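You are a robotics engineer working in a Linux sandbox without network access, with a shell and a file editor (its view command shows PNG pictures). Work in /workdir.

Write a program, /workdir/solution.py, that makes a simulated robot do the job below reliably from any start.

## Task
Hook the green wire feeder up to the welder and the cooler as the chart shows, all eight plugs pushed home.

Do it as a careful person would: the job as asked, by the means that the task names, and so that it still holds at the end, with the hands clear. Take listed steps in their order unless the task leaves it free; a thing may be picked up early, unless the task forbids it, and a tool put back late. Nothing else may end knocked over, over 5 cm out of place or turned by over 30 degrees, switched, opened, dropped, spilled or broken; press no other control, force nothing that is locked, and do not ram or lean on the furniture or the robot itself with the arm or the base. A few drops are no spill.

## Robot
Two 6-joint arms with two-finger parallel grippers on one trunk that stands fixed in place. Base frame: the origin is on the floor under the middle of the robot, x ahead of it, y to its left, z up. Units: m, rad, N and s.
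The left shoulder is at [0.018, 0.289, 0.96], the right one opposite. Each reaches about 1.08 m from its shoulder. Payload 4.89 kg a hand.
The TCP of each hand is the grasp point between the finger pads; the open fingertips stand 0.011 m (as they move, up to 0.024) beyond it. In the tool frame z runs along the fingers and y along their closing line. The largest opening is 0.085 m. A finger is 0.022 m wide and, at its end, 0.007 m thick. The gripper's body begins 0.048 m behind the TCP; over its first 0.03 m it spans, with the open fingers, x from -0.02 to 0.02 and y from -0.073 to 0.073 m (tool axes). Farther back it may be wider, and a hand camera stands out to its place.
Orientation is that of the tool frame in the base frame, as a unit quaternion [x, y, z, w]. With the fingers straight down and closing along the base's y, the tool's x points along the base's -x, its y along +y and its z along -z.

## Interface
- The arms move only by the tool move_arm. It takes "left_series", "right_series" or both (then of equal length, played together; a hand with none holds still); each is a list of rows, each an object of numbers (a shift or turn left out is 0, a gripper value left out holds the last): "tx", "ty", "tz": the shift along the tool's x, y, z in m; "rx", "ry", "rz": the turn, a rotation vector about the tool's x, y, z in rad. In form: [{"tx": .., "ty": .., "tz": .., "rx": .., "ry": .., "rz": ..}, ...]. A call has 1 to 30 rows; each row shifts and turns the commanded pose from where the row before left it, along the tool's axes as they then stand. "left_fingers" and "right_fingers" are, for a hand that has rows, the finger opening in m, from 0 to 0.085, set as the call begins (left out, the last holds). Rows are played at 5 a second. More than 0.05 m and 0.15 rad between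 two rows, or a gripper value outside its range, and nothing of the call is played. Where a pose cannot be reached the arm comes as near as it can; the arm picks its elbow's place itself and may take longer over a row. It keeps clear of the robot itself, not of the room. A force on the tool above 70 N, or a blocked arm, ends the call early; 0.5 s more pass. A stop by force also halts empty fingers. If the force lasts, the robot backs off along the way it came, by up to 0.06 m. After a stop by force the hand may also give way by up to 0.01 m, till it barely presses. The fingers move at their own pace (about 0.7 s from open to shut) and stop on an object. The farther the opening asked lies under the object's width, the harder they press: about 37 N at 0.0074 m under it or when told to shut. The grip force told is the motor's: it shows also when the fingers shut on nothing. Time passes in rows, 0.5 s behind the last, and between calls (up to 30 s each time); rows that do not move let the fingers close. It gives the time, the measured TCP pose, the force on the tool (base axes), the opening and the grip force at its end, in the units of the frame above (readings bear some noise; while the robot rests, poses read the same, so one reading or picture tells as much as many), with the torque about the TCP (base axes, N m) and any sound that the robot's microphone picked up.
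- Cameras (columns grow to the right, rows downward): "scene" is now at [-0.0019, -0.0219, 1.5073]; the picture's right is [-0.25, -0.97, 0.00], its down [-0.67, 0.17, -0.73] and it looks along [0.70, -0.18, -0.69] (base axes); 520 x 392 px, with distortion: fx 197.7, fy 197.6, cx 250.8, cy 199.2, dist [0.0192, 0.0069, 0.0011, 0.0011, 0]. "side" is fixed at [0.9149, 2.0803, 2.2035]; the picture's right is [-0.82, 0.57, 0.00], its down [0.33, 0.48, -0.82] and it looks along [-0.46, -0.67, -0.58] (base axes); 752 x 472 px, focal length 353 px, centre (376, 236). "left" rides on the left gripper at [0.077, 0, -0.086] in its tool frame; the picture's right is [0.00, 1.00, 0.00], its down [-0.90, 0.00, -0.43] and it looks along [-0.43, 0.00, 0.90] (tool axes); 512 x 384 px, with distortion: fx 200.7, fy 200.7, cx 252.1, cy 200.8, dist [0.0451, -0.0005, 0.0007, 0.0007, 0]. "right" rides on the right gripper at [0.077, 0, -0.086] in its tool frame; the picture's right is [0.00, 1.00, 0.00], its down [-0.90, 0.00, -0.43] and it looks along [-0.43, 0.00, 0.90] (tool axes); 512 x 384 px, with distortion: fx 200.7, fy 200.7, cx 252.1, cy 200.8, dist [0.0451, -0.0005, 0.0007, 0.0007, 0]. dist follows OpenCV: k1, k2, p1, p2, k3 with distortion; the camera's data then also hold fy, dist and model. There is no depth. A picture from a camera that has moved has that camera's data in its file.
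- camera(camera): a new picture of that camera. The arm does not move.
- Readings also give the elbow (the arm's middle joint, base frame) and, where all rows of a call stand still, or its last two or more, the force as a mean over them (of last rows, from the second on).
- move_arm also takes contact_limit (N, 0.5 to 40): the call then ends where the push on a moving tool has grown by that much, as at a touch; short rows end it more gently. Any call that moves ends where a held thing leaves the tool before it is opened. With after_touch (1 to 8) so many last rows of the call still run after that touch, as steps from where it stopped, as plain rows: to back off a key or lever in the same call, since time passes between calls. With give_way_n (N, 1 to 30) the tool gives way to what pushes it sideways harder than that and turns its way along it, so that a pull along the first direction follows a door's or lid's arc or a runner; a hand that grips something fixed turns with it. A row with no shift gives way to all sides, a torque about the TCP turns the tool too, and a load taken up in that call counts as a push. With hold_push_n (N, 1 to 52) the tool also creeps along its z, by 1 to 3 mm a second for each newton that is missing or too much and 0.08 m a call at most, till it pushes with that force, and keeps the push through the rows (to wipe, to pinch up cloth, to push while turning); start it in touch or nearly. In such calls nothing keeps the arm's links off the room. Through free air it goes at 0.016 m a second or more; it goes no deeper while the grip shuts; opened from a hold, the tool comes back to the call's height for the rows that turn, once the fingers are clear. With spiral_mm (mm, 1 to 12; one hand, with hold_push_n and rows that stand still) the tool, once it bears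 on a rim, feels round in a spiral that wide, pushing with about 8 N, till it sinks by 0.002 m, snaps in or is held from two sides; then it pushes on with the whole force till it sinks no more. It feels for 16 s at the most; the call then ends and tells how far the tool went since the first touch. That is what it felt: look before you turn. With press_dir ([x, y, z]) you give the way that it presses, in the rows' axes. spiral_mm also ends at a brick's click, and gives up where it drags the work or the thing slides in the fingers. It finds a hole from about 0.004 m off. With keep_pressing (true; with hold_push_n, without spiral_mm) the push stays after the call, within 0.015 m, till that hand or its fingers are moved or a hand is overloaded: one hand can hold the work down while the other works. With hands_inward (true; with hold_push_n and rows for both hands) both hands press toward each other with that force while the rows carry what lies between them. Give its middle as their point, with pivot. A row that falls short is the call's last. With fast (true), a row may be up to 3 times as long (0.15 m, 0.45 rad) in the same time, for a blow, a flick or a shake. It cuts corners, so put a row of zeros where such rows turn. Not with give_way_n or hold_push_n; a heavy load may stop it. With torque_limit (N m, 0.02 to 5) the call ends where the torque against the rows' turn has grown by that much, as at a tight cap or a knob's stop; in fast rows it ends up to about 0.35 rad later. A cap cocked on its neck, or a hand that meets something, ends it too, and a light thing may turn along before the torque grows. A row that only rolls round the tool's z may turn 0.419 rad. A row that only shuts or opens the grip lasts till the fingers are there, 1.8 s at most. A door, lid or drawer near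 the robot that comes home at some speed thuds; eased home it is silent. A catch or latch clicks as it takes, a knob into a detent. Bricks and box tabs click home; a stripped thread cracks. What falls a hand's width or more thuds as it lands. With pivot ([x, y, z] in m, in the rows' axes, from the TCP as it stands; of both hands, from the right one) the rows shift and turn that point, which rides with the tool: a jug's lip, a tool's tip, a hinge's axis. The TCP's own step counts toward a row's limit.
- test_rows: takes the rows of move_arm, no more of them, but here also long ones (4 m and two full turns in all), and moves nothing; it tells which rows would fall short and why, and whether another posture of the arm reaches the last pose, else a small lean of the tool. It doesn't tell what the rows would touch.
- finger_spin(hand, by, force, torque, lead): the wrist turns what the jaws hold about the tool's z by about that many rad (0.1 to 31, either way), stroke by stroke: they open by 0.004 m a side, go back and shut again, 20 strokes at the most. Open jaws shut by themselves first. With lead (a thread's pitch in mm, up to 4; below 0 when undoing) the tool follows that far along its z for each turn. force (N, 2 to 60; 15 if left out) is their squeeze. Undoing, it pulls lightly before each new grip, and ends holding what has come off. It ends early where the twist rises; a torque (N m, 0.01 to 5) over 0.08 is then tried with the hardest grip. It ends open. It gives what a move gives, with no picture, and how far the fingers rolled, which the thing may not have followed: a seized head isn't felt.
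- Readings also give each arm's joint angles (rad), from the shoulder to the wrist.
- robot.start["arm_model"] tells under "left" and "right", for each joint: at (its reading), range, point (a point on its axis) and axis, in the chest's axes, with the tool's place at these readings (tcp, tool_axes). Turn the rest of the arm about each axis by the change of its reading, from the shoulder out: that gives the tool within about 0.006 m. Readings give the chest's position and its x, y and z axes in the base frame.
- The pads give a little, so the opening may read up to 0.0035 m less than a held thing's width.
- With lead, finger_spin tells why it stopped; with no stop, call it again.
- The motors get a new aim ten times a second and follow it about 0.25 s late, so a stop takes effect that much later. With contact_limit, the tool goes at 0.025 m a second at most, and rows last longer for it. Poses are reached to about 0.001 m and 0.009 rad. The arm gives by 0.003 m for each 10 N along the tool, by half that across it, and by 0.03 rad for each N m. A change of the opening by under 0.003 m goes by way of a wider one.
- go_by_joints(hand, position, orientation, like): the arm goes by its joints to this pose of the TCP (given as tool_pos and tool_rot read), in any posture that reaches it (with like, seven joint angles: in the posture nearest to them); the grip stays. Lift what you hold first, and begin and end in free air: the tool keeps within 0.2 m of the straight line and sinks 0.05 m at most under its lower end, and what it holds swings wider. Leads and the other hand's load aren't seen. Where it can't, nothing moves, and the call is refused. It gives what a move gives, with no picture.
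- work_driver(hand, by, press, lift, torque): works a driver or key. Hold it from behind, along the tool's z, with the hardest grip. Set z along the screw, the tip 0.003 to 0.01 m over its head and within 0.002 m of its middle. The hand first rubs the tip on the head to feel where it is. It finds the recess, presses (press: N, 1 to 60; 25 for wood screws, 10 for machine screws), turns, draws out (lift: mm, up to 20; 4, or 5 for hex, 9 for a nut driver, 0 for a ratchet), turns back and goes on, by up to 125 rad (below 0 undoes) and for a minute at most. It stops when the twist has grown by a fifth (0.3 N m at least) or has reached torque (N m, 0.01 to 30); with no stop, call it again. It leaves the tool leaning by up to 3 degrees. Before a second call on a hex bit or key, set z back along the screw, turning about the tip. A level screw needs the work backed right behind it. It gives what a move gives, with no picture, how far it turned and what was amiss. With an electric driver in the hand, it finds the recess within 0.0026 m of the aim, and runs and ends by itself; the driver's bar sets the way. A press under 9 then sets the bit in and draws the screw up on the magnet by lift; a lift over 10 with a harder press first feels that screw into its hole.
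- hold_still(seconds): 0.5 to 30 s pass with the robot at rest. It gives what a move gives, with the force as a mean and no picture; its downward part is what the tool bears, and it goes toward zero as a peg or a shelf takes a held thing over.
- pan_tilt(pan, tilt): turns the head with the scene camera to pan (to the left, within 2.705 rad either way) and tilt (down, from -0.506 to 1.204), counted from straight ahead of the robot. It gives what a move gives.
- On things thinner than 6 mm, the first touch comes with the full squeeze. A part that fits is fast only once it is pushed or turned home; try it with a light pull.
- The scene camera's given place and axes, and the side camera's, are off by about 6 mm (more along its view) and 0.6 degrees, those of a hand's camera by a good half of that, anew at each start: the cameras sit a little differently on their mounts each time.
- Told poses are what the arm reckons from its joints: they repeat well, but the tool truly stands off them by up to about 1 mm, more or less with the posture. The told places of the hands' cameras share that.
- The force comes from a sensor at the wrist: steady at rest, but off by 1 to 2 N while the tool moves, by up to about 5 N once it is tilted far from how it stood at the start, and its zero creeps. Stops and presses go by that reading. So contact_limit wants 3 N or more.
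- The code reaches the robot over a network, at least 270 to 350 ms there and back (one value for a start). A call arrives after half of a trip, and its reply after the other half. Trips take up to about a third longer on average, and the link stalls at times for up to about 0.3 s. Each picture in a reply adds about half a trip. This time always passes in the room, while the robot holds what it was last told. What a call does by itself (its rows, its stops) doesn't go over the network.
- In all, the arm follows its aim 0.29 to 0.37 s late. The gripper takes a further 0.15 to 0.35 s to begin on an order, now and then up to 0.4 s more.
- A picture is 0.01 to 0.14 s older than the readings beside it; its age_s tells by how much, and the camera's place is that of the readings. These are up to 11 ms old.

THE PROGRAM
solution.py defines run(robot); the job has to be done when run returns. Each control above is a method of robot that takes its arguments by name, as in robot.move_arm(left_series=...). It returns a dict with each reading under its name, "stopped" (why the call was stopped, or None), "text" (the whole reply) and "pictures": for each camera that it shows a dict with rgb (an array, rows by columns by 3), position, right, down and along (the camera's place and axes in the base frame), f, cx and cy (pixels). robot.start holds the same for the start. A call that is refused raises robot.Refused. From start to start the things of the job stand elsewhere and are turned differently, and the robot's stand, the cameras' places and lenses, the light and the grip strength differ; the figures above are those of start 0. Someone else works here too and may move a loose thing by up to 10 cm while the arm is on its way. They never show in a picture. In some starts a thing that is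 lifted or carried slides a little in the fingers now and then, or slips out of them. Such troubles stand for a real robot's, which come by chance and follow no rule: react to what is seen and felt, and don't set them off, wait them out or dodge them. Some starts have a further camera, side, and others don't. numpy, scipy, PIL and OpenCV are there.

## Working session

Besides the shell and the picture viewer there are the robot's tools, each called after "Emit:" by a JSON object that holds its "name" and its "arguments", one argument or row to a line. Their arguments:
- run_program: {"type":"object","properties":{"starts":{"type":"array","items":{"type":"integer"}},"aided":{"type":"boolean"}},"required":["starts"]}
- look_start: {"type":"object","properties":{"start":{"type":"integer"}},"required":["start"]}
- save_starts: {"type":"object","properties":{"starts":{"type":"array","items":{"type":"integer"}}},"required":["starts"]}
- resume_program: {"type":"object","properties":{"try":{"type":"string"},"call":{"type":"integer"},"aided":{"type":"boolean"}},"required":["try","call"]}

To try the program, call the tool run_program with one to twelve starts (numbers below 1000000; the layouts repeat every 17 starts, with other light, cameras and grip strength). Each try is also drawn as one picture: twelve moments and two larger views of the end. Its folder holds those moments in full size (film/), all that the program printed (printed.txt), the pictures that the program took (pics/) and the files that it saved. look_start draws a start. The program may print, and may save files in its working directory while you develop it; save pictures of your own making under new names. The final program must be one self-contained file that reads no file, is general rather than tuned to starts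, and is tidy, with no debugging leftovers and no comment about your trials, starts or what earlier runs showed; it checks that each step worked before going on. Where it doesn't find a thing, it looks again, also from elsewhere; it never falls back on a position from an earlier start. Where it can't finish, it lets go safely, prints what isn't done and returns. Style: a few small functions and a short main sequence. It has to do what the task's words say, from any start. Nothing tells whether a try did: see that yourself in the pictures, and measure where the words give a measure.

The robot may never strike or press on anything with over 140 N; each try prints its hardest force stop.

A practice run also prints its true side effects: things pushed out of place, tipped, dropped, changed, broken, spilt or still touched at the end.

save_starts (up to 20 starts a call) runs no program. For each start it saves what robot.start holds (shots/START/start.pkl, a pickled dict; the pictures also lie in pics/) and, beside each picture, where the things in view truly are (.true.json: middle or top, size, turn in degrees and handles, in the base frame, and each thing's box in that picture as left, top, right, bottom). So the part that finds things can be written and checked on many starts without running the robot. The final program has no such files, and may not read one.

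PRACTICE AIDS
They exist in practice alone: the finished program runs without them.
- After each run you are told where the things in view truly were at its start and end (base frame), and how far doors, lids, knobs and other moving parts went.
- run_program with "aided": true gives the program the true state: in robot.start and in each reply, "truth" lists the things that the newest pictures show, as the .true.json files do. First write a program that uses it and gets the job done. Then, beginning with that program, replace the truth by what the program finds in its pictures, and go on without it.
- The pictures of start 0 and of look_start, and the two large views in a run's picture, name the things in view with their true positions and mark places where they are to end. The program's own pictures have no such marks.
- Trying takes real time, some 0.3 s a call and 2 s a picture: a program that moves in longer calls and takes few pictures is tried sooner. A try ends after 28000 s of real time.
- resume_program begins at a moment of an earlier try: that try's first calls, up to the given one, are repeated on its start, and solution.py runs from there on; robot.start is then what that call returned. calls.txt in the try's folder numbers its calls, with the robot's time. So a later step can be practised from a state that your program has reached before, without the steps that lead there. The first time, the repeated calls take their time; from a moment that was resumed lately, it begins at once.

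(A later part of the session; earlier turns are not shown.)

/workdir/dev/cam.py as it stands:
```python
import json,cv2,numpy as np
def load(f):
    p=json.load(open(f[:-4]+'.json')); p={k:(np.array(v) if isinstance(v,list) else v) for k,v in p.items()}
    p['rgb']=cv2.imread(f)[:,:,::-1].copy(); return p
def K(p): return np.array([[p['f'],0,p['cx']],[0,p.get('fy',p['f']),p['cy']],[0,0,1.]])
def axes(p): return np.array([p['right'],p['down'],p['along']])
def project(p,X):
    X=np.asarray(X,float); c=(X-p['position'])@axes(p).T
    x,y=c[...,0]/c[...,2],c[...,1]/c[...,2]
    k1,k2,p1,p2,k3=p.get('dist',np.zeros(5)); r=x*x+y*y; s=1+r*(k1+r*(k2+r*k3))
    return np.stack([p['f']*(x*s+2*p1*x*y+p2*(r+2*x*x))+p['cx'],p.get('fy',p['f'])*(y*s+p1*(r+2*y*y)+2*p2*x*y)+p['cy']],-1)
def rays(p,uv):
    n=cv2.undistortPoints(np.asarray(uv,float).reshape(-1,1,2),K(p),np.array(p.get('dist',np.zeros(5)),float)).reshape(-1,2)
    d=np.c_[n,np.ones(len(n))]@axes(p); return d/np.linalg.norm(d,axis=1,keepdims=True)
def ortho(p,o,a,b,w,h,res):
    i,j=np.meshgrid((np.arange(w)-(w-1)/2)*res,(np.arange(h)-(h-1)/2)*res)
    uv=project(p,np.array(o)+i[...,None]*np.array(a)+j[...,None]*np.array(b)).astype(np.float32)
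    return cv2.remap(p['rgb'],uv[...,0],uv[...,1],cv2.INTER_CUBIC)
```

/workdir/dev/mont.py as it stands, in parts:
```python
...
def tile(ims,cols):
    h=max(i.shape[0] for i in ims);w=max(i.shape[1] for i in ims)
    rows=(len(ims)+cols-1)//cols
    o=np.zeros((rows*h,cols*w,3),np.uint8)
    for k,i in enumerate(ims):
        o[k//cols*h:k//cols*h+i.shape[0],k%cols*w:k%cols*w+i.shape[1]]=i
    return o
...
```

Emit:
{"name": "run_program", "arguments": {
  "starts": [0,1,2,3,4,5,6,7,8,9,10,11],
  "aided": true
}}

```text
start 0: the program ran to its end; ended at 25 s after 14 calls; force stops 0; side effects: none; picture: runs/005_start0/film.png
truly, at the start (base frame, m): black power lead middle [0.675, -0.314, 0.747]; black plug middle [0.758, -0.246, 0.752], turned -85.0 degrees; black plug middle [0.768, -0.366, 0.752], turned -85.0 degrees; yellow control lead middle [0.678, -0.352, 0.744]; yellow plug middle [0.758, -0.189, 0.749], turned -72.0 degrees; yellow plug middle [0.838, -0.436, 0.749], turned -72.0 degrees; blue hose middle [0.688, 0.086, 0.745]; blue plug middle [0.774, 0.149, 0.748], turned -88.0 degrees; blue plug middle [0.778, 0.029, 0.748], turned -88.0 degrees; red hose middle [0.655, 0.047, 0.745]; red plug middle [0.752, 0.196, 0.748], turned -78.0 degrees; red plug middle [0.804, -0.048, 0.748], turned -78.0 degrees
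truly, at the end (base frame, m): black power lead middle [0.675, -0.314, 0.747]; black plug middle [0.758, -0.246, 0.752], turned -85.0 degrees; black plug middle [0.768, -0.366, 0.752], turned -85.0 degrees; yellow control lead middle [0.678, -0.352, 0.744]; yellow plug middle [0.758, -0.189, 0.749], turned -72.0 degrees; yellow plug middle [0.838, -0.436, 0.749], turned -72.0 degrees; blue hose middle [0.688, 0.086, 0.745]; blue plug middle [0.774, 0.149, 0.748], turned -88.0 degrees; blue plug middle [0.778, 0.029, 0.748], turned -88.0 degrees; red hose middle [0.655, 0.047, 0.745]; red plug middle [0.752, 0.196, 0.748], turned -78.0 degrees; red plug middle [0.804, -0.048, 0.748], turned -78.0 degrees; grey water cooler middle [1.06, 0.151, 0.835], turned -90.0 degrees; red inverter welder middle [1.054, -0.403, 0.851], turned -97.0 degrees; red scrap tray middle [0.785, 0.745, 0.752], turned -90.0 degrees
left go [0.7  0.32 0.86] -> [0.6999 0.3195 0.8605] rot err 0.003 F [-0.2 -0.8  0.7] gap 0.0853 None [] 3.2
left go [0.7  0.32 0.86] -> [0.7    0.3197 0.8602] rot err 0.0023 F [ 0.5 -0.2  0.6] gap 0.0853 None [] 5.3
left go [0.7  0.32 0.86] -> [0.7    0.3197 0.8602] rot err 0.0023 F [ 0.6 -0.4  0.2] gap 0.0504 None [] 8.5
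left go [0.7  0.32 0.86] -> [0.7    0.3197 0.8602] rot err 0.0023 F [ 0.6 -0.6  0. ] gap 0.0204 None [] 11.6
right go [ 0.7  -0.62  0.86] -> [ 0.6986 -0.6157  0.8633] rot err 0.0064 F [-0.6 -0.6  0.7] gap 0.0853 stopped in row 13 (right hand): the arm was blocked; the commanded pose is now the measured one [] 15.9
right go [ 0.6986 -0.6157  0.8633] -> [ 0.6987 -0.6157  0.8633] rot err 0.0 F [-0.1 -0.4  0.4] gap 0.0853 None [] 18.1
right go [ 0.6986 -0.6157  0.8633] -> [ 0.6987 -0.6157  0.8633] rot err 0.0 F [-0.2 -0.3  0.3] gap 0.0504 None [] 21.1
right go [ 0.6986 -0.6157  0.8633] -> [ 0.6987 -0.6157  0.8633] rot err 0.0 F [-0.2 -0.3  0.6] gap 0.0204 None [] 24.2

start 1: the program ran to its end; ended at 26 s after 14 calls; force stops 0; side effects: none; picture: runs/005_start1/film.png
truly, at the start (base frame, m): black power lead middle [0.677, -0.288, 0.747]; black plug middle [0.776, -0.247, 0.752], turned -102.0 degrees; black plug middle [0.752, -0.365, 0.752], turned -101.0 degrees; yellow control lead middle [0.613, -0.285, 0.74]; yellow plug middle [0.735, -0.154, 0.749], turned -89.0 degrees; yellow plug middle [0.741, -0.41, 0.749], turned -89.0 degrees; blue hose middle [0.661, -0.029, 0.745]; blue plug middle [0.75, 0.03, 0.748], turned -91.0 degrees; blue plug middle [0.749, -0.09, 0.748], turned -91.0 degrees; red hose middle [0.698, 0.056, 0.748]; red plug middle [0.797, 0.214, 0.748], turned -73.0 degrees; red plug middle [0.844, -0.046, 0.748], turned -80.0 degrees
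truly, at the end (base frame, m): black power lead middle [0.677, -0.288, 0.747]; black plug middle [0.776, -0.247, 0.752], turned -102.0 degrees; black plug middle [0.752, -0.365, 0.752], turned -101.0 degrees; yellow control lead middle [0.613, -0.285, 0.74]; yellow plug middle [0.735, -0.154, 0.749], turned -89.0 degrees; yellow plug middle [0.741, -0.41, 0.749], turned -89.0 degrees; blue hose middle [0.661, -0.029, 0.745]; blue plug middle [0.75, 0.03, 0.748], turned -91.0 degrees; blue plug middle [0.749, -0.09, 0.748], turned -91.0 degrees; red hose middle [0.698, 0.056, 0.748]; red plug middle [0.797, 0.214, 0.748], turned -73.0 degrees; red plug middle [0.844, -0.046, 0.748], turned -80.0 degrees; grey water cooler middle [1.018, 0.162, 0.835], turned -82.0 degrees; red inverter welder middle [1.018, -0.398, 0.851], turned -92.0 degrees; red scrap tray middle [0.785, 0.745, 0.752], turned -90.0 degrees
left go [0.7  0.32 0.86] -> [0.7001 0.3203 0.8598] rot err 0.003 F [ 0.9 -0.3 -0.1] gap 0.0851 None [] 3.3
left go [0.7  0.32 0.86] -> [0.6999 0.3202 0.8599] rot err 0.0042 F [ 0.4 -0.4  0.4] gap 0.0851 None [] 5.5
left go [0.7  0.32 0.86] -> [0.6999 0.3202 0.8599] rot err 0.0042 F [ 0.4 -0.8  0.7] gap 0.0505 None [] 8.9
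left go [0.7  0.32 0.86] -> [0.6999 0.3202 0.8599] rot err 0.0042 F [ 0.7 -0.8  0.2] gap 0.0205 None [] 12.0
right go [ 0.7  -0.62  0.86] -> [ 0.6973 -0.6168  0.8629] rot err 0.0022 F [0.1 0.7 0.5] gap 0.0851 stopped in row 14 (right hand): the arm was blocked; the commanded pose is now the measured one [] 16.6
right go [ 0.6973 -0.6168  0.8629] -> [ 0.6973 -0.6168  0.8629] rot err 0.0 F [0.1 0.6 0.8] gap 0.0851 None [] 18.8
right go [ 0.6973 -0.6168  0.8629] -> [ 0.6974 -0.6168  0.863 ] rot err 0.0 F [-0.2  0.5  0.9] gap 0.0505 None [] 22.1
right go [ 0.6973 -0.6168  0.8629] -> [ 0.6973 -0.6168  0.863 ] rot err 0.0 F [-0.4  0.3  0.6] gap 0.0205 None [] 25.5

start 2: the program ran to its end; ended at 26 s after 14 calls; force stops 0; side effects: none; picture: runs/005_start2/film.png
truly, at the start (base frame, m): black power lead middle [0.697, -0.366, 0.747]; black plug middle [0.779, -0.297, 0.752], turned -84.0 degrees; black plug middle [0.792, -0.417, 0.752], turned -84.0 degrees; yellow control lead middle [0.677, -0.381, 0.744]; yellow plug middle [0.783, -0.234, 0.749], turned -82.0 degrees; yellow plug middle [0.819, -0.492, 0.749], turned -82.0 degrees; blue hose middle [0.694, 0.057, 0.745]; blue plug middle [0.795, 0.091, 0.748], turned -106.0 degrees; blue plug middle [0.763, -0.025, 0.748], turned -106.0 degrees; red hose middle [0.643, 0.051, 0.745]; red plug middle [0.779, 0.166, 0.748], turned -94.0 degrees; red plug middle [0.76, -0.083, 0.748], turned -94.0 degrees
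truly, at the end (base frame, m): black power lead middle [0.697, -0.366, 0.747]; black plug middle [0.779, -0.297, 0.752], turned -84.0 degrees; black plug middle [0.792, -0.417, 0.752], turned -84.0 degrees; yellow control lead middle [0.677, -0.381, 0.744]; yellow plug middle [0.783, -0.234, 0.749], turned -82.0 degrees; yellow plug middle [0.819, -0.492, 0.749], turned -82.0 degrees; blue hose middle [0.694, 0.057, 0.745]; blue plug middle [0.795, 0.091, 0.748], turned -106.0 degrees; blue plug middle [0.763, -0.025, 0.748], turned -106.0 degrees; red hose middle [0.643, 0.051, 0.745]; red plug middle [0.779, 0.166, 0.748], turned -94.0 degrees; red plug middle [0.76, -0.083, 0.748], turned -94.0 degrees; red inverter welder middle [1.025, -0.44, 0.851], turned -88.0 degrees; grey water cooler middle [1.021, 0.12, 0.835], turned -81.0 degrees; red scrap tray middle [0.785, 0.695, 0.752], turned -90.0 degrees
left go [0.7  0.32 0.86] -> [0.6995 0.3203 0.8602] rot err 0.005 F [-0.3 -0.5 -0.2] gap 0.0853 None [] 3.1
left go [0.7  0.32 0.86] -> [0.7004 0.3204 0.8601] rot err 0.0023 F [-0.1 -0.7 -0.3] gap 0.0853 None [] 5.3
left go [0.7  0.32 0.86] -> [0.7004 0.3204 0.8601] rot err 0.0023 F [-0.1 -0.3 -0.4] gap 0.0504 None [] 8.8
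left go [0.7  0.32 0.86] -> [0.7004 0.3204 0.8601] rot err 0.0023 F [ 0.  -0.2 -0.5] gap 0.0204 None [] 12.1
right go [ 0.7  -0.62  0.86] -> [ 0.6999 -0.6196  0.86  ] rot err 0.0023 F [-0.8  0.3  0. ] gap 0.0853 None [] 15.7
right go [ 0.7  -0.62  0.86] -> [ 0.6998 -0.6196  0.8597] rot err 0.0046 F [-0.5 -0.1 -0.5] gap 0.0853 None [] 18.1
right go [ 0.7  -0.62  0.86] -> [ 0.6998 -0.6196  0.8597] rot err 0.0046 F [-0.7  0.1 -0.7] gap 0.05 None [] 21.5
right go [ 0.7  -0.62  0.86] -> [ 0.6998 -0.6196  0.8598] rot err 0.0031 F [-0.8  0.1 -0.3] gap 0.02 None [] 24.9

start 3: the program ran to its end; ended at 26 s after 14 calls; force stops 0; side effects: none; picture: runs/005_start3/film.png
truly, at the start (base frame, m): black power lead middle [0.722, -0.385, 0.747]; black plug middle [0.792, -0.304, 0.752], turned -75.0 degrees; black plug middle [0.823, -0.42, 0.752], turned -75.0 degrees; yellow control lead middle [0.652, -0.383, 0.744]; yellow plug middle [0.744, -0.228, 0.749], turned -77.0 degrees; yellow plug middle [0.803, -0.481, 0.749], turned -77.0 degrees; blue hose middle [0.725, 0.007, 0.745]; blue plug middle [0.788, 0.094, 0.748], turned -70.0 degrees; blue plug middle [0.829, -0.019, 0.748], turned -70.0 degrees; red hose middle [0.687, 0.044, 0.745]; red plug middle [0.816, 0.166, 0.748], turned -91.0 degrees; red plug middle [0.81, -0.084, 0.748], turned -91.0 degrees
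truly, at the end (base frame, m): black power lead middle [0.722, -0.385, 0.747]; black plug middle [0.792, -0.304, 0.752], turned -75.0 degrees; black plug middle [0.823, -0.42, 0.752], turned -75.0 degrees; yellow control lead middle [0.652, -0.383, 0.744]; yellow plug middle [0.744, -0.228, 0.749], turned -77.0 degrees; yellow plug middle [0.803, -0.481, 0.749], turned -77.0 degrees; blue hose middle [0.725, 0.007, 0.745]; blue plug middle [0.788, 0.094, 0.748], turned -70.0 degrees; blue plug middle [0.829, -0.019, 0.748], turned -70.0 degrees; red hose middle [0.687, 0.044, 0.745]; red plug middle [0.816, 0.166, 0.748], turned -91.0 degrees; red plug middle [0.81, -0.084, 0.748], turned -91.0 degrees; red inverter welder middle [1.05, -0.45, 0.851], turned -101.0 degrees; red scrap tray middle [0.785, 0.695, 0.752], turned -90.0 degrees; grey water cooler middle [1.054, 0.127, 0.835], turned -71.0 degrees
left go [0.7  0.32 0.86] -> [0.7    0.32   0.8594] rot err 0.0046 F [-0.3 -0.1  0.3] gap 0.0851 None [] 3.6
left go [0.7  0.32 0.86] -> [0.6998 0.3198 0.8595] rot err 0.0046 F [-0.5  0.4  0. ] gap 0.0851 None [] 5.8
left go [0.7  0.32 0.86] -> [0.6998 0.3198 0.8595] rot err 0.0046 F [-0.5  0.7 -0.2] gap 0.0504 None [] 9.2
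left go [0.7  0.32 0.86] -> [0.6998 0.3198 0.8595] rot err 0.0046 F [-0.6  0.5 -0.2] gap 0.0203 None [] 12.5
right go [ 0.7  -0.62  0.86] -> [ 0.6996 -0.6202  0.8604] rot err 0.003 F [ 0.4 -0.3  0. ] gap 0.0851 None [] 16.1
right go [ 0.7  -0.62  0.86] -> [ 0.6995 -0.62    0.8599] rot err 0.0046 F [ 0.2 -0.3 -0.5] gap 0.0851 None [] 18.2
right go [ 0.7  -0.62  0.86] -> [ 0.6996 -0.62    0.86  ] rot err 0.0046 F [ 0.3 -0.3 -0.2] gap 0.0504 None [] 21.6
right go [ 0.7  -0.62  0.86] -> [ 0.6995 -0.6199  0.86  ] rot err 0.0046 F [ 0.4  0.  -0.3] gap 0.0203 None [] 24.9

start 4: the program ran to its end; ended at 25 s after 14 calls; force stops 0; side effects: none; picture: runs/005_start4/film.png
truly, at the start (base frame, m): black power lead middle [0.702, -0.453, 0.747]; black plug middle [0.781, -0.38, 0.752], turned -82.0 degrees; black plug middle [0.799, -0.499, 0.752], turned -81.0 degrees; yellow control lead middle [0.619, -0.457, 0.742]; yellow plug middle [0.727, -0.313, 0.749], turned -83.0 degrees; yellow plug middle [0.76, -0.569, 0.749], turned -83.0 degrees; blue hose middle [0.725, -0.038, 0.745]; blue plug middle [0.831, -0.029, 0.748], turned -119.0 degrees; blue plug middle [0.773, -0.134, 0.748], turned -119.0 degrees; red hose middle [0.677, -0.084, 0.745]; red plug middle [0.81, 0.034, 0.748], turned -93.0 degrees; red plug middle [0.796, -0.216, 0.748], turned -93.0 degrees
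truly, at the end (base frame, m): black power lead middle [0.702, -0.453, 0.747]; black plug middle [0.781, -0.38, 0.752], turned -82.0 degrees; black plug middle [0.799, -0.499, 0.752], turned -81.0 degrees; yellow control lead middle [0.619, -0.457, 0.742]; yellow plug middle [0.727, -0.313, 0.749], turned -83.0 degrees; yellow plug middle [0.76, -0.569, 0.749], turned -83.0 degrees; blue hose middle [0.725, -0.038, 0.745]; blue plug middle [0.831, -0.029, 0.748], turned -119.0 degrees; blue plug middle [0.773, -0.134, 0.748], turned -119.0 degrees; red hose middle [0.677, -0.084, 0.745]; red plug middle [0.81, 0.034, 0.748], turned -93.0 degrees; red plug middle [0.796, -0.216, 0.748], turned -93.0 degrees; red scrap tray middle [0.785, 0.595, 0.752], turned -90.0 degrees; red inverter welder middle [1.033, -0.53, 0.851], turned -87.0 degrees
left go [0.7  0.32 0.86] -> [0.7005 0.3204 0.8601] rot err 0.0054 F [ 0.5 -0.3  0.3] gap 0.0851 None [] 3.6
left go [0.7  0.32 0.86] -> [0.7003 0.3202 0.8602] rot err 0.0046 F [ 0.9 -0.2  0.4] gap 0.0851 None [] 5.8
left go [0.7  0.32 0.86] -> [0.7003 0.3202 0.8602] rot err 0.0046 F [ 1.1 -0.6  0.4] gap 0.0504 None [] 8.9
left go [0.7  0.32 0.86] -> [0.7003 0.3202 0.8602] rot err 0.0046 F [ 0.6 -0.2  0.3] gap 0.0204 None [] 12.1
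right go [ 0.7  -0.62  0.86] -> [ 0.6999 -0.6198  0.8595] rot err 0.0061 F [-0.1  0.1 -0.5] gap 0.0851 None [] 15.7
right go [ 0.7  -0.62  0.86] -> [ 0.6997 -0.6199  0.8597] rot err 0.0061 F [-0.2  0.6 -1.1] gap 0.0851 None [] 17.8
right go [ 0.7  -0.62  0.86] -> [ 0.6997 -0.6199  0.8597] rot err 0.0061 F [-0.2  0.7 -1. ] gap 0.0504 None [] 21.0
right go [ 0.7  -0.62  0.86] -> [ 0.6997 -0.6198  0.8597] rot err 0.0046 F [-0.3  0.4 -0.5] gap 0.0199 None [] 24.2

start 5: the program ran to its end; ended at 25 s after 14 calls; force stops 0; side effects: none; picture: runs/005_start5/film.png
truly, at the start (base frame, m): black power lead middle [0.687, -0.47, 0.747]; black plug middle [0.762, -0.395, 0.752], turned -79.0 degrees; black plug middle [0.785, -0.513, 0.752], turned -79.0 degrees; yellow control lead middle [0.659, -0.48, 0.744]; yellow plug middle [0.749, -0.323, 0.749], turned -76.0 degrees; yellow plug middle [0.813, -0.575, 0.749], turned -76.0 degrees; blue hose middle [0.745, -0.081, 0.745]; blue plug middle [0.84, -0.03, 0.748], turned -96.0 degrees; blue plug middle [0.827, -0.15, 0.748], turned -96.0 degrees; red hose middle [0.663, -0.113, 0.745]; red plug middle [0.774, 0.027, 0.748], turned -83.0 degrees; red plug middle [0.804, -0.222, 0.748], turned -83.0 degrees
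truly, at the end (base frame, m): black power lead middle [0.687, -0.47, 0.747]; black plug middle [0.762, -0.395, 0.752], turned -79.0 degrees; black plug middle [0.785, -0.513, 0.752], turned -79.0 degrees; yellow control lead middle [0.659, -0.48, 0.744]; yellow plug middle [0.749, -0.323, 0.749], turned -76.0 degrees; yellow plug middle [0.813, -0.575, 0.749], turned -76.0 degrees; blue hose middle [0.745, -0.081, 0.745]; blue plug middle [0.84, -0.03, 0.748], turned -96.0 degrees; blue plug middle [0.827, -0.15, 0.748], turned -96.0 degrees; red hose middle [0.663, -0.113, 0.745]; red plug middle [0.774, 0.027, 0.748], turned -83.0 degrees; red plug middle [0.804, -0.222, 0.748], turned -83.0 degrees; red scrap tray middle [0.785, 0.595, 0.752], turned -90.0 degrees; red inverter welder middle [1.025, -0.525, 0.851], turned -91.0 degrees
left go [0.7  0.32 0.86] -> [0.7001 0.3211 0.8602] rot err 0.0011 F [-0.6 -1.1 -0.8] gap 0.0852 None [] 3.8
left go [0.7  0.32 0.86] -> [0.7    0.3209 0.8602] rot err 0.0012 F [-0.9 -1.4 -0.5] gap 0.0852 None [] 6.0
left go [0.7  0.32 0.86] -> [0.7    0.3209 0.8602] rot err 0.0012 F [-0.9 -1.2 -0.9] gap 0.0504 None [] 9.2
left go [0.7  0.32 0.86] -> [0.7    0.3209 0.8602] rot err 0.0012 F [-1.1 -0.8 -0.5] gap 0.0204 None [] 12.3
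right go [ 0.7  -0.62  0.86] -> [ 0.6998 -0.6202  0.86  ] rot err 0.0023 F [-0.4 -0.4 -0.9] gap 0.0852 None [] 15.7
right go [ 0.7  -0.62  0.86] -> [ 0.6996 -0.6202  0.8601] rot err 0.0041 F [-0.8 -1.  -0.9] gap 0.0852 None [] 17.9
right go [ 0.7  -0.62  0.86] -> [ 0.6996 -0.6202  0.8601] rot err 0.0041 F [-0.9 -0.7 -0.8] gap 0.0504 None [] 21.1
right go [ 0.7  -0.62  0.86] -> [ 0.6996 -0.6202  0.8601] rot err 0.0041 F [-1.4 -0.5 -0.5] gap 0.0204 None [] 24.4

start 6: the program ran to its end; ended at 26 s after 14 calls; force stops 0; side effects: none; picture: runs/005_start6/film.png
truly, at the start (base frame, m): black power lead middle [0.724, -0.436, 0.747]; black plug middle [0.797, -0.357, 0.752], turned -77.0 degrees; black plug middle [0.824, -0.475, 0.752], turned -77.0 degrees; yellow control lead middle [0.672, -0.439, 0.744]; yellow plug middle [0.78, -0.294, 0.749], turned -83.0 degrees; yellow plug middle [0.813, -0.552, 0.749], turned -83.0 degrees; blue hose middle [0.66, -0.041, 0.745]; blue plug middle [0.742, 0.028, 0.748], turned -84.0 degrees; blue plug middle [0.755, -0.091, 0.748], turned -84.0 degrees; red hose middle [0.629, -0.053, 0.744]; red plug middle [0.754, 0.073, 0.748], turned -89.0 degrees; red plug middle [0.757, -0.176, 0.748], turned -89.0 degrees
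truly, at the end (base frame, m): black power lead middle [0.724, -0.436, 0.747]; black plug middle [0.797, -0.357, 0.752], turned -77.0 degrees; black plug middle [0.824, -0.475, 0.752], turned -77.0 degrees; yellow control lead middle [0.672, -0.439, 0.744]; yellow plug middle [0.78, -0.294, 0.749], turned -83.0 degrees; yellow plug middle [0.813, -0.552, 0.749], turned -83.0 degrees; blue hose middle [0.66, -0.041, 0.745]; blue plug middle [0.742, 0.028, 0.748], turned -84.0 degrees; blue plug middle [0.755, -0.091, 0.748], turned -84.0 degrees; red hose middle [0.629, -0.053, 0.744]; red plug middle [0.754, 0.073, 0.748], turned -89.0 degrees; red plug middle [0.757, -0.176, 0.748], turned -89.0 degrees; red scrap tray middle [0.785, 0.645, 0.752], turned -90.0 degrees; red inverter welder middle [1.045, -0.489, 0.851], turned -93.0 degrees; grey water cooler middle [1.031, 0.046, 0.835], turned -91.0 degrees
left go [0.7  0.32 0.86] -> [0.7002 0.3198 0.86  ] rot err 0.0023 F [ 0.4  0.9 -0.6] gap 0.0851 None [] 3.8
left go [0.7  0.32 0.86] -> [0.7001 0.3197 0.8602] rot err 0.0023 F [ 0.3  1.2 -0.3] gap 0.0851 None [] 6.1
left go [0.7  0.32 0.86] -> [0.7001 0.3197 0.8602] rot err 0.0023 F [ 0.3  1.2 -0.9] gap 0.0503 None [] 9.4
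left go [0.7  0.32 0.86] -> [0.7001 0.3197 0.8602] rot err 0.0023 F [ 0.4  1.3 -0.9] gap 0.0204 None [] 12.8
right go [ 0.7  -0.62  0.86] -> [ 0.7    -0.6201  0.8598] rot err 0.0036 F [-0.4  0.3  0.5] gap 0.0851 None [] 16.8
right go [ 0.7  -0.62  0.86] -> [ 0.6999 -0.62    0.86  ] rot err 0.0023 F [-0.4  0.4  0.9] gap 0.0851 None [] 19.0
right go [ 0.7  -0.62  0.86] -> [ 0.6999 -0.62    0.86  ] rot err 0.0023 F [-0.2  0.3  0.8] gap 0.05 None [] 22.3
right go [ 0.7  -0.62  0.86] -> [ 0.6999 -0.62    0.86  ] rot err 0.0023 F [-0.2  0.4  0.9] gap 0.02 None [] 25.6

start 7: the program ran to its end; ended at 24 s after 14 calls; force stops 0; side effects: none; picture: runs/005_start7/film.png
truly, at the start (base frame, m): black power lead middle [0.707, -0.37, 0.747]; black plug middle [0.774, -0.286, 0.752], turned -73.0 degrees; black plug middle [0.81, -0.4, 0.752], turned -72.0 degrees; yellow control lead middle [0.643, -0.359, 0.744]; yellow plug middle [0.773, -0.233, 0.749], turned -92.0 degrees; yellow plug middle [0.764, -0.493, 0.749], turned -92.0 degrees; blue hose middle [0.693, 0.027, 0.745]; blue plug middle [0.769, 0.102, 0.748], turned -80.0 degrees; blue plug middle [0.79, -0.016, 0.748], turned -80.0 degrees; red hose middle [0.677, 0.062, 0.745]; red plug middle [0.822, 0.164, 0.748], turned -100.0 degrees; red plug middle [0.781, -0.083, 0.748], turned -99.0 degrees
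truly, at the end (base frame, m): black power lead middle [0.707, -0.37, 0.747]; black plug middle [0.774, -0.286, 0.752], turned -73.0 degrees; black plug middle [0.81, -0.4, 0.752], turned -72.0 degrees; yellow control lead middle [0.643, -0.359, 0.744]; yellow plug middle [0.773, -0.233, 0.749], turned -92.0 degrees; yellow plug middle [0.764, -0.493, 0.749], turned -92.0 degrees; blue hose middle [0.693, 0.027, 0.745]; blue plug middle [0.769, 0.102, 0.748], turned -80.0 degrees; blue plug middle [0.79, -0.016, 0.748], turned -80.0 degrees; red hose middle [0.677, 0.062, 0.745]; red plug middle [0.822, 0.164, 0.748], turned -100.0 degrees; red plug middle [0.781, -0.083, 0.748], turned -99.0 degrees; red inverter welder middle [1.036, -0.45, 0.851], turned -102.0 degrees; red scrap tray middle [0.785, 0.695, 0.752], turned -90.0 degrees; grey water cooler middle [1.047, 0.112, 0.835], turned -86.0 degrees
left go [0.7  0.32 0.86] -> [0.7001 0.32   0.8602] rot err 0.0023 F [-0.3 -1.   0. ] gap 0.0853 None [] 2.8
left go [0.7  0.32 0.86] -> [0.7    0.3198 0.86  ] rot err 0.0031 F [ 0.1 -0.4 -0.1] gap 0.0853 None [] 4.9
left go [0.7  0.32 0.86] -> [0.7    0.3198 0.8601] rot err 0.0031 F [-0.2 -0.2 -0.4] gap 0.0505 None [] 8.0
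left go [0.7  0.32 0.86] -> [0.7    0.3198 0.8601] rot err 0.0031 F [ 0.  -0.2 -0.2] gap 0.0205 None [] 11.2
right go [ 0.7  -0.62  0.86] -> [ 0.6997 -0.6202  0.86  ] rot err 0.0011 F [-0.5 -0.9  0.6] gap 0.0853 None [] 14.4
right go [ 0.7  -0.62  0.86] -> [ 0.6996 -0.6198  0.8599] rot err 0.0023 F [-0.4 -0.2 -0.1] gap 0.0853 None [] 16.6
right go [ 0.7  -0.62  0.86] -> [ 0.6996 -0.6198  0.8599] rot err 0.0023 F [-0.2 -0.5 -0.3] gap 0.0499 None [] 19.7
right go [ 0.7  -0.62  0.86] -> [ 0.6996 -0.6198  0.8599] rot err 0.0023 F [-0.5 -0.6  0.1] gap 0.0201 None [] 22.9

start 8: the program ran to its end; ended at 26 s after 14 calls; force stops 0; side effects: none; picture: runs/005_start8/film.png
truly, at the start (base frame, m): black power lead middle [0.716, -0.425, 0.747]; black plug middle [0.754, -0.325, 0.752], turned -55.0 degrees; black plug middle [0.823, -0.423, 0.752], turned -55.0 degrees; yellow control lead middle [0.684, -0.347, 0.744]; yellow plug middle [0.822, -0.23, 0.749], turned -96.0 degrees; yellow plug middle [0.796, -0.489, 0.749], turned -96.0 degrees; blue hose middle [0.707, 0.049, 0.745]; blue plug middle [0.801, 0.1, 0.748], turned -96.0 degrees; blue plug middle [0.789, -0.02, 0.748], turned -96.0 degrees; red hose middle [0.651, 0.052, 0.745]; red plug middle [0.8, 0.149, 0.748], turned -102.0 degrees; red plug middle [0.75, -0.096, 0.748], turned -102.0 degrees
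truly, at the end (base frame, m): black power lead middle [0.716, -0.425, 0.747]; black plug middle [0.754, -0.325, 0.752], turned -55.0 degrees; black plug middle [0.823, -0.423, 0.752], turned -55.0 degrees; yellow control lead middle [0.684, -0.347, 0.744]; yellow plug middle [0.822, -0.23, 0.749], turned -96.0 degrees; yellow plug middle [0.796, -0.489, 0.749], turned -96.0 degrees; blue hose middle [0.707, 0.049, 0.745]; blue plug middle [0.801, 0.1, 0.748], turned -96.0 degrees; blue plug middle [0.789, -0.02, 0.748], turned -96.0 degrees; red hose middle [0.651, 0.052, 0.745]; red plug middle [0.8, 0.149, 0.748], turned -102.0 degrees; red plug middle [0.75, -0.096, 0.748], turned -102.0 degrees; red inverter welder middle [1.038, -0.443, 0.851], turned -98.0 degrees; red scrap tray middle [0.785, 0.695, 0.752], turned -90.0 degrees; grey water cooler middle [1.052, 0.099, 0.835], turned -87.0 degrees
left go [0.7  0.32 0.86] -> [0.6996 0.3194 0.8602] rot err 0.0054 F [-0.7 -0.8  1. ] gap 0.0853 None [] 3.2
left go [0.7  0.32 0.86] -> [0.6997 0.3198 0.8597] rot err 0.003 F [-0.5 -0.5  0.2] gap 0.0853 None [] 5.4
left go [0.7  0.32 0.86] -> [0.6997 0.3198 0.8597] rot err 0.003 F [ 0.  -0.9  0.1] gap 0.0503 None [] 8.8
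left go [0.7  0.32 0.86] -> [0.6997 0.3198 0.8597] rot err 0.003 F [-0.2 -0.6  0.7] gap 0.0204 None [] 12.1
right go [ 0.7  -0.62  0.86] -> [ 0.6994 -0.6203  0.8599] rot err 0.0011 F [ 0.1 -1.2  0.7] gap 0.0853 None [] 16.2
right go [ 0.7  -0.62  0.86] -> [ 0.6998 -0.6207  0.8601] rot err 0.0042 F [ 0.3 -1.2 -0.4] gap 0.0853 None [] 18.4
right go [ 0.7  -0.62  0.86] -> [ 0.6998 -0.6207  0.8601] rot err 0.0042 F [ 0.6 -1.   0.1] gap 0.0503 None [] 21.6
right go [ 0.7  -0.62  0.86] -> [ 0.6998 -0.6207  0.8601] rot err 0.0042 F [ 0.6 -1.3  0. ] gap 0.0204 None [] 24.9

start 9: the program ran to its end; ended at 26 s after 14 calls; force stops 0; side effects: none; picture: runs/005_start9/film.png
truly, at the start (base frame, m): black power lead middle [0.692, -0.471, 0.747]; black plug middle [0.775, -0.403, 0.752], turned -85.0 degrees; black plug middle [0.786, -0.523, 0.752], turned -85.0 degrees; yellow control lead middle [0.692, -0.462, 0.744]; yellow plug middle [0.807, -0.32, 0.749], turned -81.0 degrees; yellow plug middle [0.831, -0.578, 0.749], turned -88.0 degrees; blue hose middle [0.763, -0.029, 0.745]; blue plug middle [0.867, -0.006, 0.748], turned -112.0 degrees; blue plug middle [0.822, -0.118, 0.748], turned -112.0 degrees; red hose middle [0.644, -0.125, 0.745]; red plug middle [0.713, 0.038, 0.748], turned -67.0 degrees; red plug middle [0.809, -0.192, 0.748], turned -67.0 degrees
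truly, at the end (base frame, m): black power lead middle [0.692, -0.471, 0.747]; black plug middle [0.775, -0.403, 0.752], turned -85.0 degrees; black plug middle [0.786, -0.523, 0.752], turned -85.0 degrees; yellow control lead middle [0.692, -0.462, 0.744]; yellow plug middle [0.807, -0.32, 0.749], turned -81.0 degrees; yellow plug middle [0.831, -0.578, 0.749], turned -88.0 degrees; blue hose middle [0.763, -0.029, 0.745]; blue plug middle [0.867, -0.006, 0.748], turned -112.0 degrees; blue plug middle [0.822, -0.118, 0.748], turned -112.0 degrees; red hose middle [0.644, -0.125, 0.745]; red plug middle [0.713, 0.038, 0.748], turned -67.0 degrees; red plug middle [0.809, -0.192, 0.748], turned -67.0 degrees; red scrap tray middle [0.785, 0.595, 0.752], turned -90.0 degrees; red inverter welder middle [1.04, -0.538, 0.851], turned -89.0 degrees
left go [0.7  0.32 0.86] -> [0.6997 0.3196 0.8602] rot err 0.0042 F [ 0.3 -0.8 -1. ] gap 0.0851 None [] 3.5
left go [0.7  0.32 0.86] -> [0.6995 0.3196 0.8602] rot err 0.0055 F [ 0.4 -1.  -1. ] gap 0.0851 None [] 5.7
left go [0.7  0.32 0.86] -> [0.6995 0.3196 0.8602] rot err 0.0055 F [-0.1 -1.3 -1. ] gap 0.0503 None [] 9.2
left go [0.7  0.32 0.86] -> [0.6995 0.3196 0.8602] rot err 0.0055 F [ 0.3 -0.9 -1. ] gap 0.0203 None [] 12.7
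right go [ 0.7  -0.62  0.86] -> [ 0.7004 -0.62    0.8601] rot err 0.0046 F [0.2 0.8 0.5] gap 0.0851 None [] 16.6
right go [ 0.7  -0.62  0.86] -> [ 0.7004 -0.6201  0.8602] rot err 0.0042 F [-0.3  0.7 -0.1] gap 0.0851 None [] 18.9
right go [ 0.7  -0.62  0.86] -> [ 0.7004 -0.6201  0.8602] rot err 0.0042 F [0.2 0.8 0.1] gap 0.0503 None [] 22.1
right go [ 0.7  -0.62  0.86] -> [ 0.7004 -0.6201  0.8602] rot err 0.0042 F [0.2 0.7 0.1] gap 0.0203 None [] 25.5

start 10: the program ran to its end; ended at 25 s after 14 calls; force stops 0; side effects: none; picture: runs/005_start10/film.png
truly, at the start (base frame, m): black power lead middle [0.716, -0.399, 0.747]; black plug middle [0.82, -0.377, 0.752], turned -112.0 degrees; black plug middle [0.775, -0.488, 0.752], turned -112.0 degrees; yellow control lead middle [0.634, -0.479, 0.744]; yellow plug middle [0.725, -0.323, 0.749], turned -76.0 degrees; yellow plug middle [0.787, -0.576, 0.749], turned -76.0 degrees; blue hose middle [0.706, -0.079, 0.745]; blue plug middle [0.781, -0.002, 0.748], turned -79.0 degrees; blue plug middle [0.805, -0.12, 0.748], turned -78.0 degrees; red hose middle [0.653, -0.039, 0.745]; red plug middle [0.8, 0.061, 0.748], turned -100.0 degrees; red plug middle [0.754, -0.185, 0.748], turned -100.0 degrees
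truly, at the end (base frame, m): black power lead middle [0.716, -0.399, 0.747]; black plug middle [0.82, -0.377, 0.752], turned -112.0 degrees; black plug middle [0.775, -0.488, 0.752], turned -112.0 degrees; yellow control lead middle [0.634, -0.479, 0.744]; yellow plug middle [0.725, -0.323, 0.749], turned -76.0 degrees; yellow plug middle [0.787, -0.576, 0.749], turned -76.0 degrees; blue hose middle [0.706, -0.079, 0.745]; blue plug middle [0.781, -0.002, 0.748], turned -79.0 degrees; blue plug middle [0.805, -0.12, 0.748], turned -78.0 degrees; red hose middle [0.653, -0.039, 0.745]; red plug middle [0.8, 0.061, 0.748], turned -100.0 degrees; red plug middle [0.754, -0.185, 0.748], turned -100.0 degrees; red scrap tray middle [0.785, 0.595, 0.752], turned -90.0 degrees; red inverter welder middle [1.04, -0.54, 0.851], turned -94.0 degrees
left go [0.7  0.32 0.86] -> [0.6999 0.3203 0.8602] rot err 0.003 F [-0.1 -0.2 -0.5] gap 0.0851 None [] 2.9
left go [0.7  0.32 0.86] -> [0.6998 0.3203 0.8601] rot err 0.003 F [-0.6 -0.9 -0.5] gap 0.0851 None [] 5.2
left go [0.7  0.32 0.86] -> [0.6998 0.3203 0.8601] rot err 0.003 F [-0.1 -0.8 -0.4] gap 0.0504 None [] 8.5
left go [0.7  0.32 0.86] -> [0.6998 0.3203 0.8601] rot err 0.003 F [-0.3 -0.5 -0.4] gap 0.0205 None [] 12.0
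right go [ 0.7  -0.62  0.86] -> [ 0.6993 -0.6202  0.86  ] rot err 0.0042 F [-0.2 -0.3  0.1] gap 0.0851 None [] 15.5
right go [ 0.7  -0.62  0.86] -> [ 0.6993 -0.6201  0.8604] rot err 0.0023 F [ 0.2 -0.1 -0.1] gap 0.0851 None [] 17.8
right go [ 0.7  -0.62  0.86] -> [ 0.6993 -0.6201  0.8604] rot err 0.0023 F [ 0.3 -0.3  0.1] gap 0.0499 None [] 21.1
right go [ 0.7  -0.62  0.86] -> [ 0.6993 -0.6201  0.8604] rot err 0.0023 F [ 0.1 -0.3  0.1] gap 0.02 None [] 24.4

start 11: the program ran to its end; ended at 25 s after 14 calls; force stops 0; side effects: none; picture: runs/005_start11/film.png
truly, at the start (base frame, m): black power lead middle [0.726, -0.385, 0.747]; black plug middle [0.8, -0.308, 0.752], turned -78.0 degrees; black plug middle [0.825, -0.425, 0.752], turned -78.0 degrees; yellow control lead middle [0.658, -0.32, 0.744]; yellow plug middle [0.819, -0.238, 0.749], turned -109.0 degrees; yellow plug middle [0.734, -0.484, 0.749], turned -109.0 degrees; blue hose middle [0.734, 0.009, 0.745]; blue plug middle [0.822, 0.069, 0.748], turned -90.0 degrees; blue plug middle [0.822, -0.051, 0.748], turned -90.0 degrees; red hose middle [0.627, 0.045, 0.744]; red plug middle [0.766, 0.155, 0.748], turned -96.0 degrees; red plug middle [0.739, -0.093, 0.748], turned -96.0 degrees
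truly, at the end (base frame, m): black power lead middle [0.726, -0.385, 0.747]; black plug middle [0.8, -0.308, 0.752], turned -78.0 degrees; black plug middle [0.825, -0.425, 0.752], turned -78.0 degrees; yellow control lead middle [0.658, -0.32, 0.744]; yellow plug middle [0.819, -0.238, 0.749], turned -109.0 degrees; yellow plug middle [0.734, -0.484, 0.749], turned -109.0 degrees; blue hose middle [0.734, 0.009, 0.745]; blue plug middle [0.822, 0.069, 0.748], turned -90.0 degrees; blue plug middle [0.822, -0.051, 0.748], turned -90.0 degrees; red hose middle [0.627, 0.045, 0.744]; red plug middle [0.766, 0.155, 0.748], turned -96.0 degrees; red plug middle [0.739, -0.093, 0.748], turned -96.0 degrees; grey water cooler middle [1.025, 0.101, 0.835], turned -93.0 degrees; red inverter welder middle [1.047, -0.439, 0.851], turned -92.0 degrees; red scrap tray middle [0.785, 0.695, 0.752], turned -90.0 degrees
left go [0.7  0.32 0.86] -> [0.6997 0.3198 0.86  ] rot err 0.0046 F [ 0.2  0.  -0.2] gap 0.0851 None [] 3.3
left go [0.7  0.32 0.86] -> [0.6997 0.3198 0.86  ] rot err 0.0042 F [-0.2 -0.1 -0.1] gap 0.0851 None [] 5.5
left go [0.7  0.32 0.86] -> [0.6997 0.3198 0.86  ] rot err 0.0042 F [ 0.1 -0.1  0. ] gap 0.0503 None [] 8.9
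left go [0.7  0.32 0.86] -> [0.6997 0.3198 0.86  ] rot err 0.0042 F [0.1 0.  0. ] gap 0.0204 None [] 12.2
right go [ 0.7  -0.62  0.86] -> [ 0.6997 -0.6204  0.8596] rot err 0.0042 F [ 0.7 -0.5  0.6] gap 0.0851 None [] 15.8
right go [ 0.7  -0.62  0.86] -> [ 0.6996 -0.6204  0.8598] rot err 0.0023 F [0.7 0.4 0.5] gap 0.0851 None [] 18.0
right go [ 0.7  -0.62  0.86] -> [ 0.6996 -0.6203  0.8598] rot err 0.0023 F [0.6 0.1 0.4] gap 0.0503 None [] 21.1
right go [ 0.7  -0.62  0.86] -> [ 0.6996 -0.6203  0.8598] rot err 0.0023 F [0.6 0.  0.3] gap 0.0204 None [] 24.5
```

```bash
cd /workdir; ls runs/005_start0 runs/005_start0/film; python3 - <<'E'
import sys,glob,pickle; sys.path.insert(0,'dev')
from cam import *; from mont import tile
ims=[]
for s,h,g in [(0,'right',0.085),(3,'left',0.085),(5,'right',0.05),(7,'right',0.02)]:
    p=pickle.load(open(glob.glob(f'runs/005_start{s}/**/cal_{h}_{g}.pkl',recursive=True)[0],'rb'))[0]
    im=p['rgb'][::-1,::-1,::-1][:170,90:430]
    im=(255*(im/255.)**0.6).astype(np.uint8)
    ims.append(cv2.resize(im,None,fx=2.3,fy=2.3,interpolation=cv2.INTER_CUBIC))
ims.append(cv2.imread(sorted(glob.glob('runs/005_start0/film/*'))[-1]))
ims.append(cv2.imread(sorted(glob.glob('runs/005_start0/pics/*right.png'))[-1])[::-1,::-1])
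cv2.imwrite('view/a.png',tile(ims,2))
E
```

```text
runs/005_start0:
cal_left_0.02.pkl
cal_left_0.05.pkl
cal_left_0.085.pkl
cal_right_0.02.pkl
cal_right_0.05.pkl
cal_right_0.085.pkl
calls.txt
film
film.png
pics
printed.txt
solution.py

runs/005_start0/film:
00_0s.png
01_0s.png
02_5s.png
03_5s.png
04_12s.png
05_12s.png
06_18s.png
07_18s.png
08_24s.png
09_24s.png
10_25s.png
11_25s.png
```

View /workdir/view/a.png

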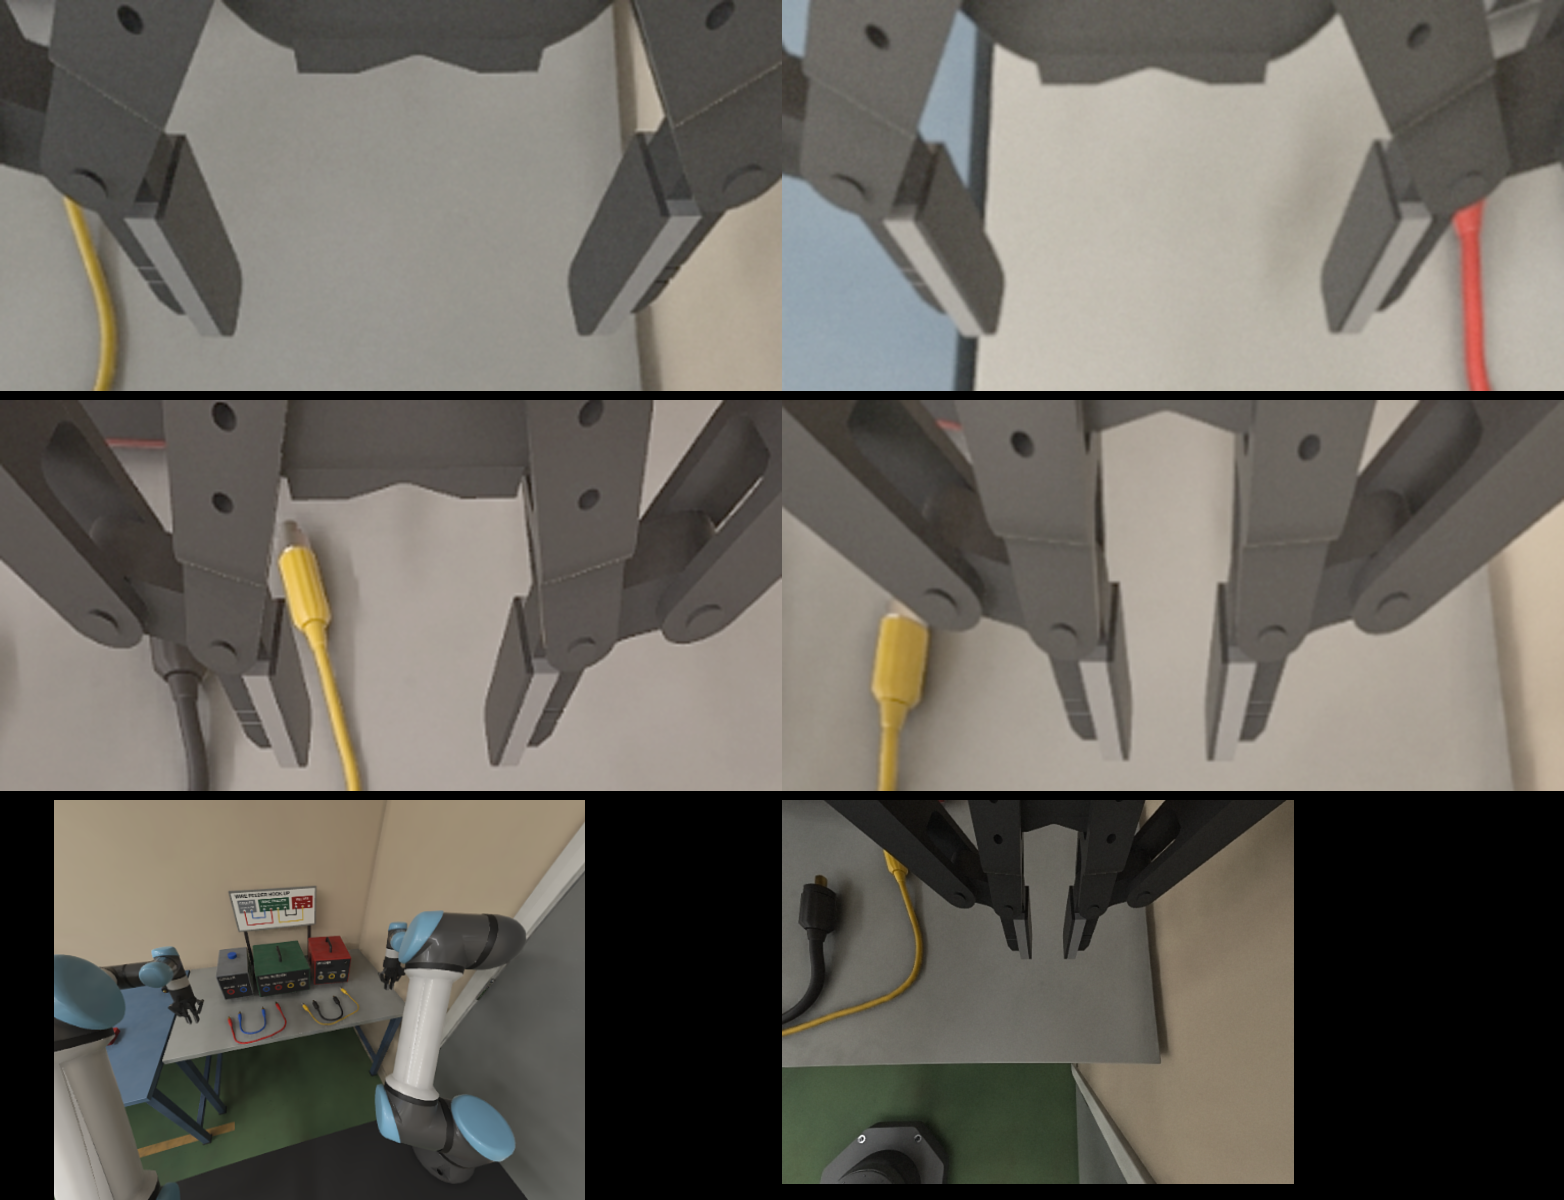

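```bash
cd /workdir; python3 - <<'E'
import sys,glob,pickle; sys.path.insert(0,'dev')
from cam import *
from scipy.spatial.transform import Rotation as Rot
np.set_printoptions(precision=4,suppress=True,linewidth=200)
O=[]
for s in range(12):
  for h in ('left','right'):
    for g in (0.085,0.05,0.02):
        p,pos,q,gap=pickle.load(open(f'runs/005_start{s}/cal_{h}_{g}.pkl','rb'))
        R=Rot.from_quat(q)
        O.append(np.r_[R.inv().apply(p['position']-pos),R.inv().apply(axes(p)).ravel(),p['f'],p['cx'],p['cy'],p['dist'][0]])
O=np.array(O);print(O.mean(0));print(O.std(0));print(O[:9,:3]); print(O[::6,-4:])
p=pickle.load(open(f'runs/005_start0/cal_right_0.085.pkl','rb'))[0]
im=p['rgb'][::-1,::-1,::-1][:160,120:400]; im=(255*(im/255.)**0.6).astype(np.uint8)
im=cv2.resize(im,None,fx=5,fy=5,interpolation=cv2.INTER_CUBIC)
M=O.mean(0); c=dict(p,position=M[:3],right=M[3:6],down=M[6:9],along=M[9:12])
for s in (1,-1):
  for x in (-.011,.011):
    for y in (.0426,.0496):
      for z in (.011,-.0265):
        u,v=project(c,[x,s*y,z]); cv2.circle(im,(int((511-u-120+.5)*5),int((383-v+.5)*5)),3,(0,0,255),-1)
cv2.imwrite('view/a.png',im)
E
```

```text
[  0.0768  -0.0001  -0.086    0.0002   1.      -0.0005  -0.9026  -0.      -0.4305  -0.4305   0.0006   0.9026 200.7    252.1    200.8      0.0451]
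[0.0004 0.0003 0.0005 0.0012 0.     0.0011 0.0005 0.0014 0.001  0.001  0.0008 0.0005 0.     0.     0.     0.    ]
[[ 0.0765 -0.0001 -0.0865]
 [ 0.0765 -0.0001 -0.0865]
 [ 0.0765 -0.0001 -0.0865]
 [ 0.0767 -0.     -0.0857]
 [ 0.0767 -0.     -0.0857]
 [ 0.0767 -0.     -0.0857]
 [ 0.0765  0.0001 -0.0867]
 [ 0.0765  0.0001 -0.0867]
 [ 0.0765  0.0001 -0.0867]]
[[200.7    252.1    200.8      0.0451]
 [200.7    252.1    200.8      0.0451]
 [200.7    252.1    200.8      0.0451]
 [200.7    252.1    200.8      0.0451]
 [200.7    252.1    200.8      0.0451]
 [200.7    252.1    200.8      0.0451]
 [200.7    252.1    200.8      0.0451]
 [200.7    252.1    200.8      0.0451]
 [200.7    252.1    200.8      0.0451]
 [200.7    252.1    200.8      0.0451]
 [200.7    252.1    200.8      0.0451]
 [200.7    252.1    200.8      0.0451]]
```

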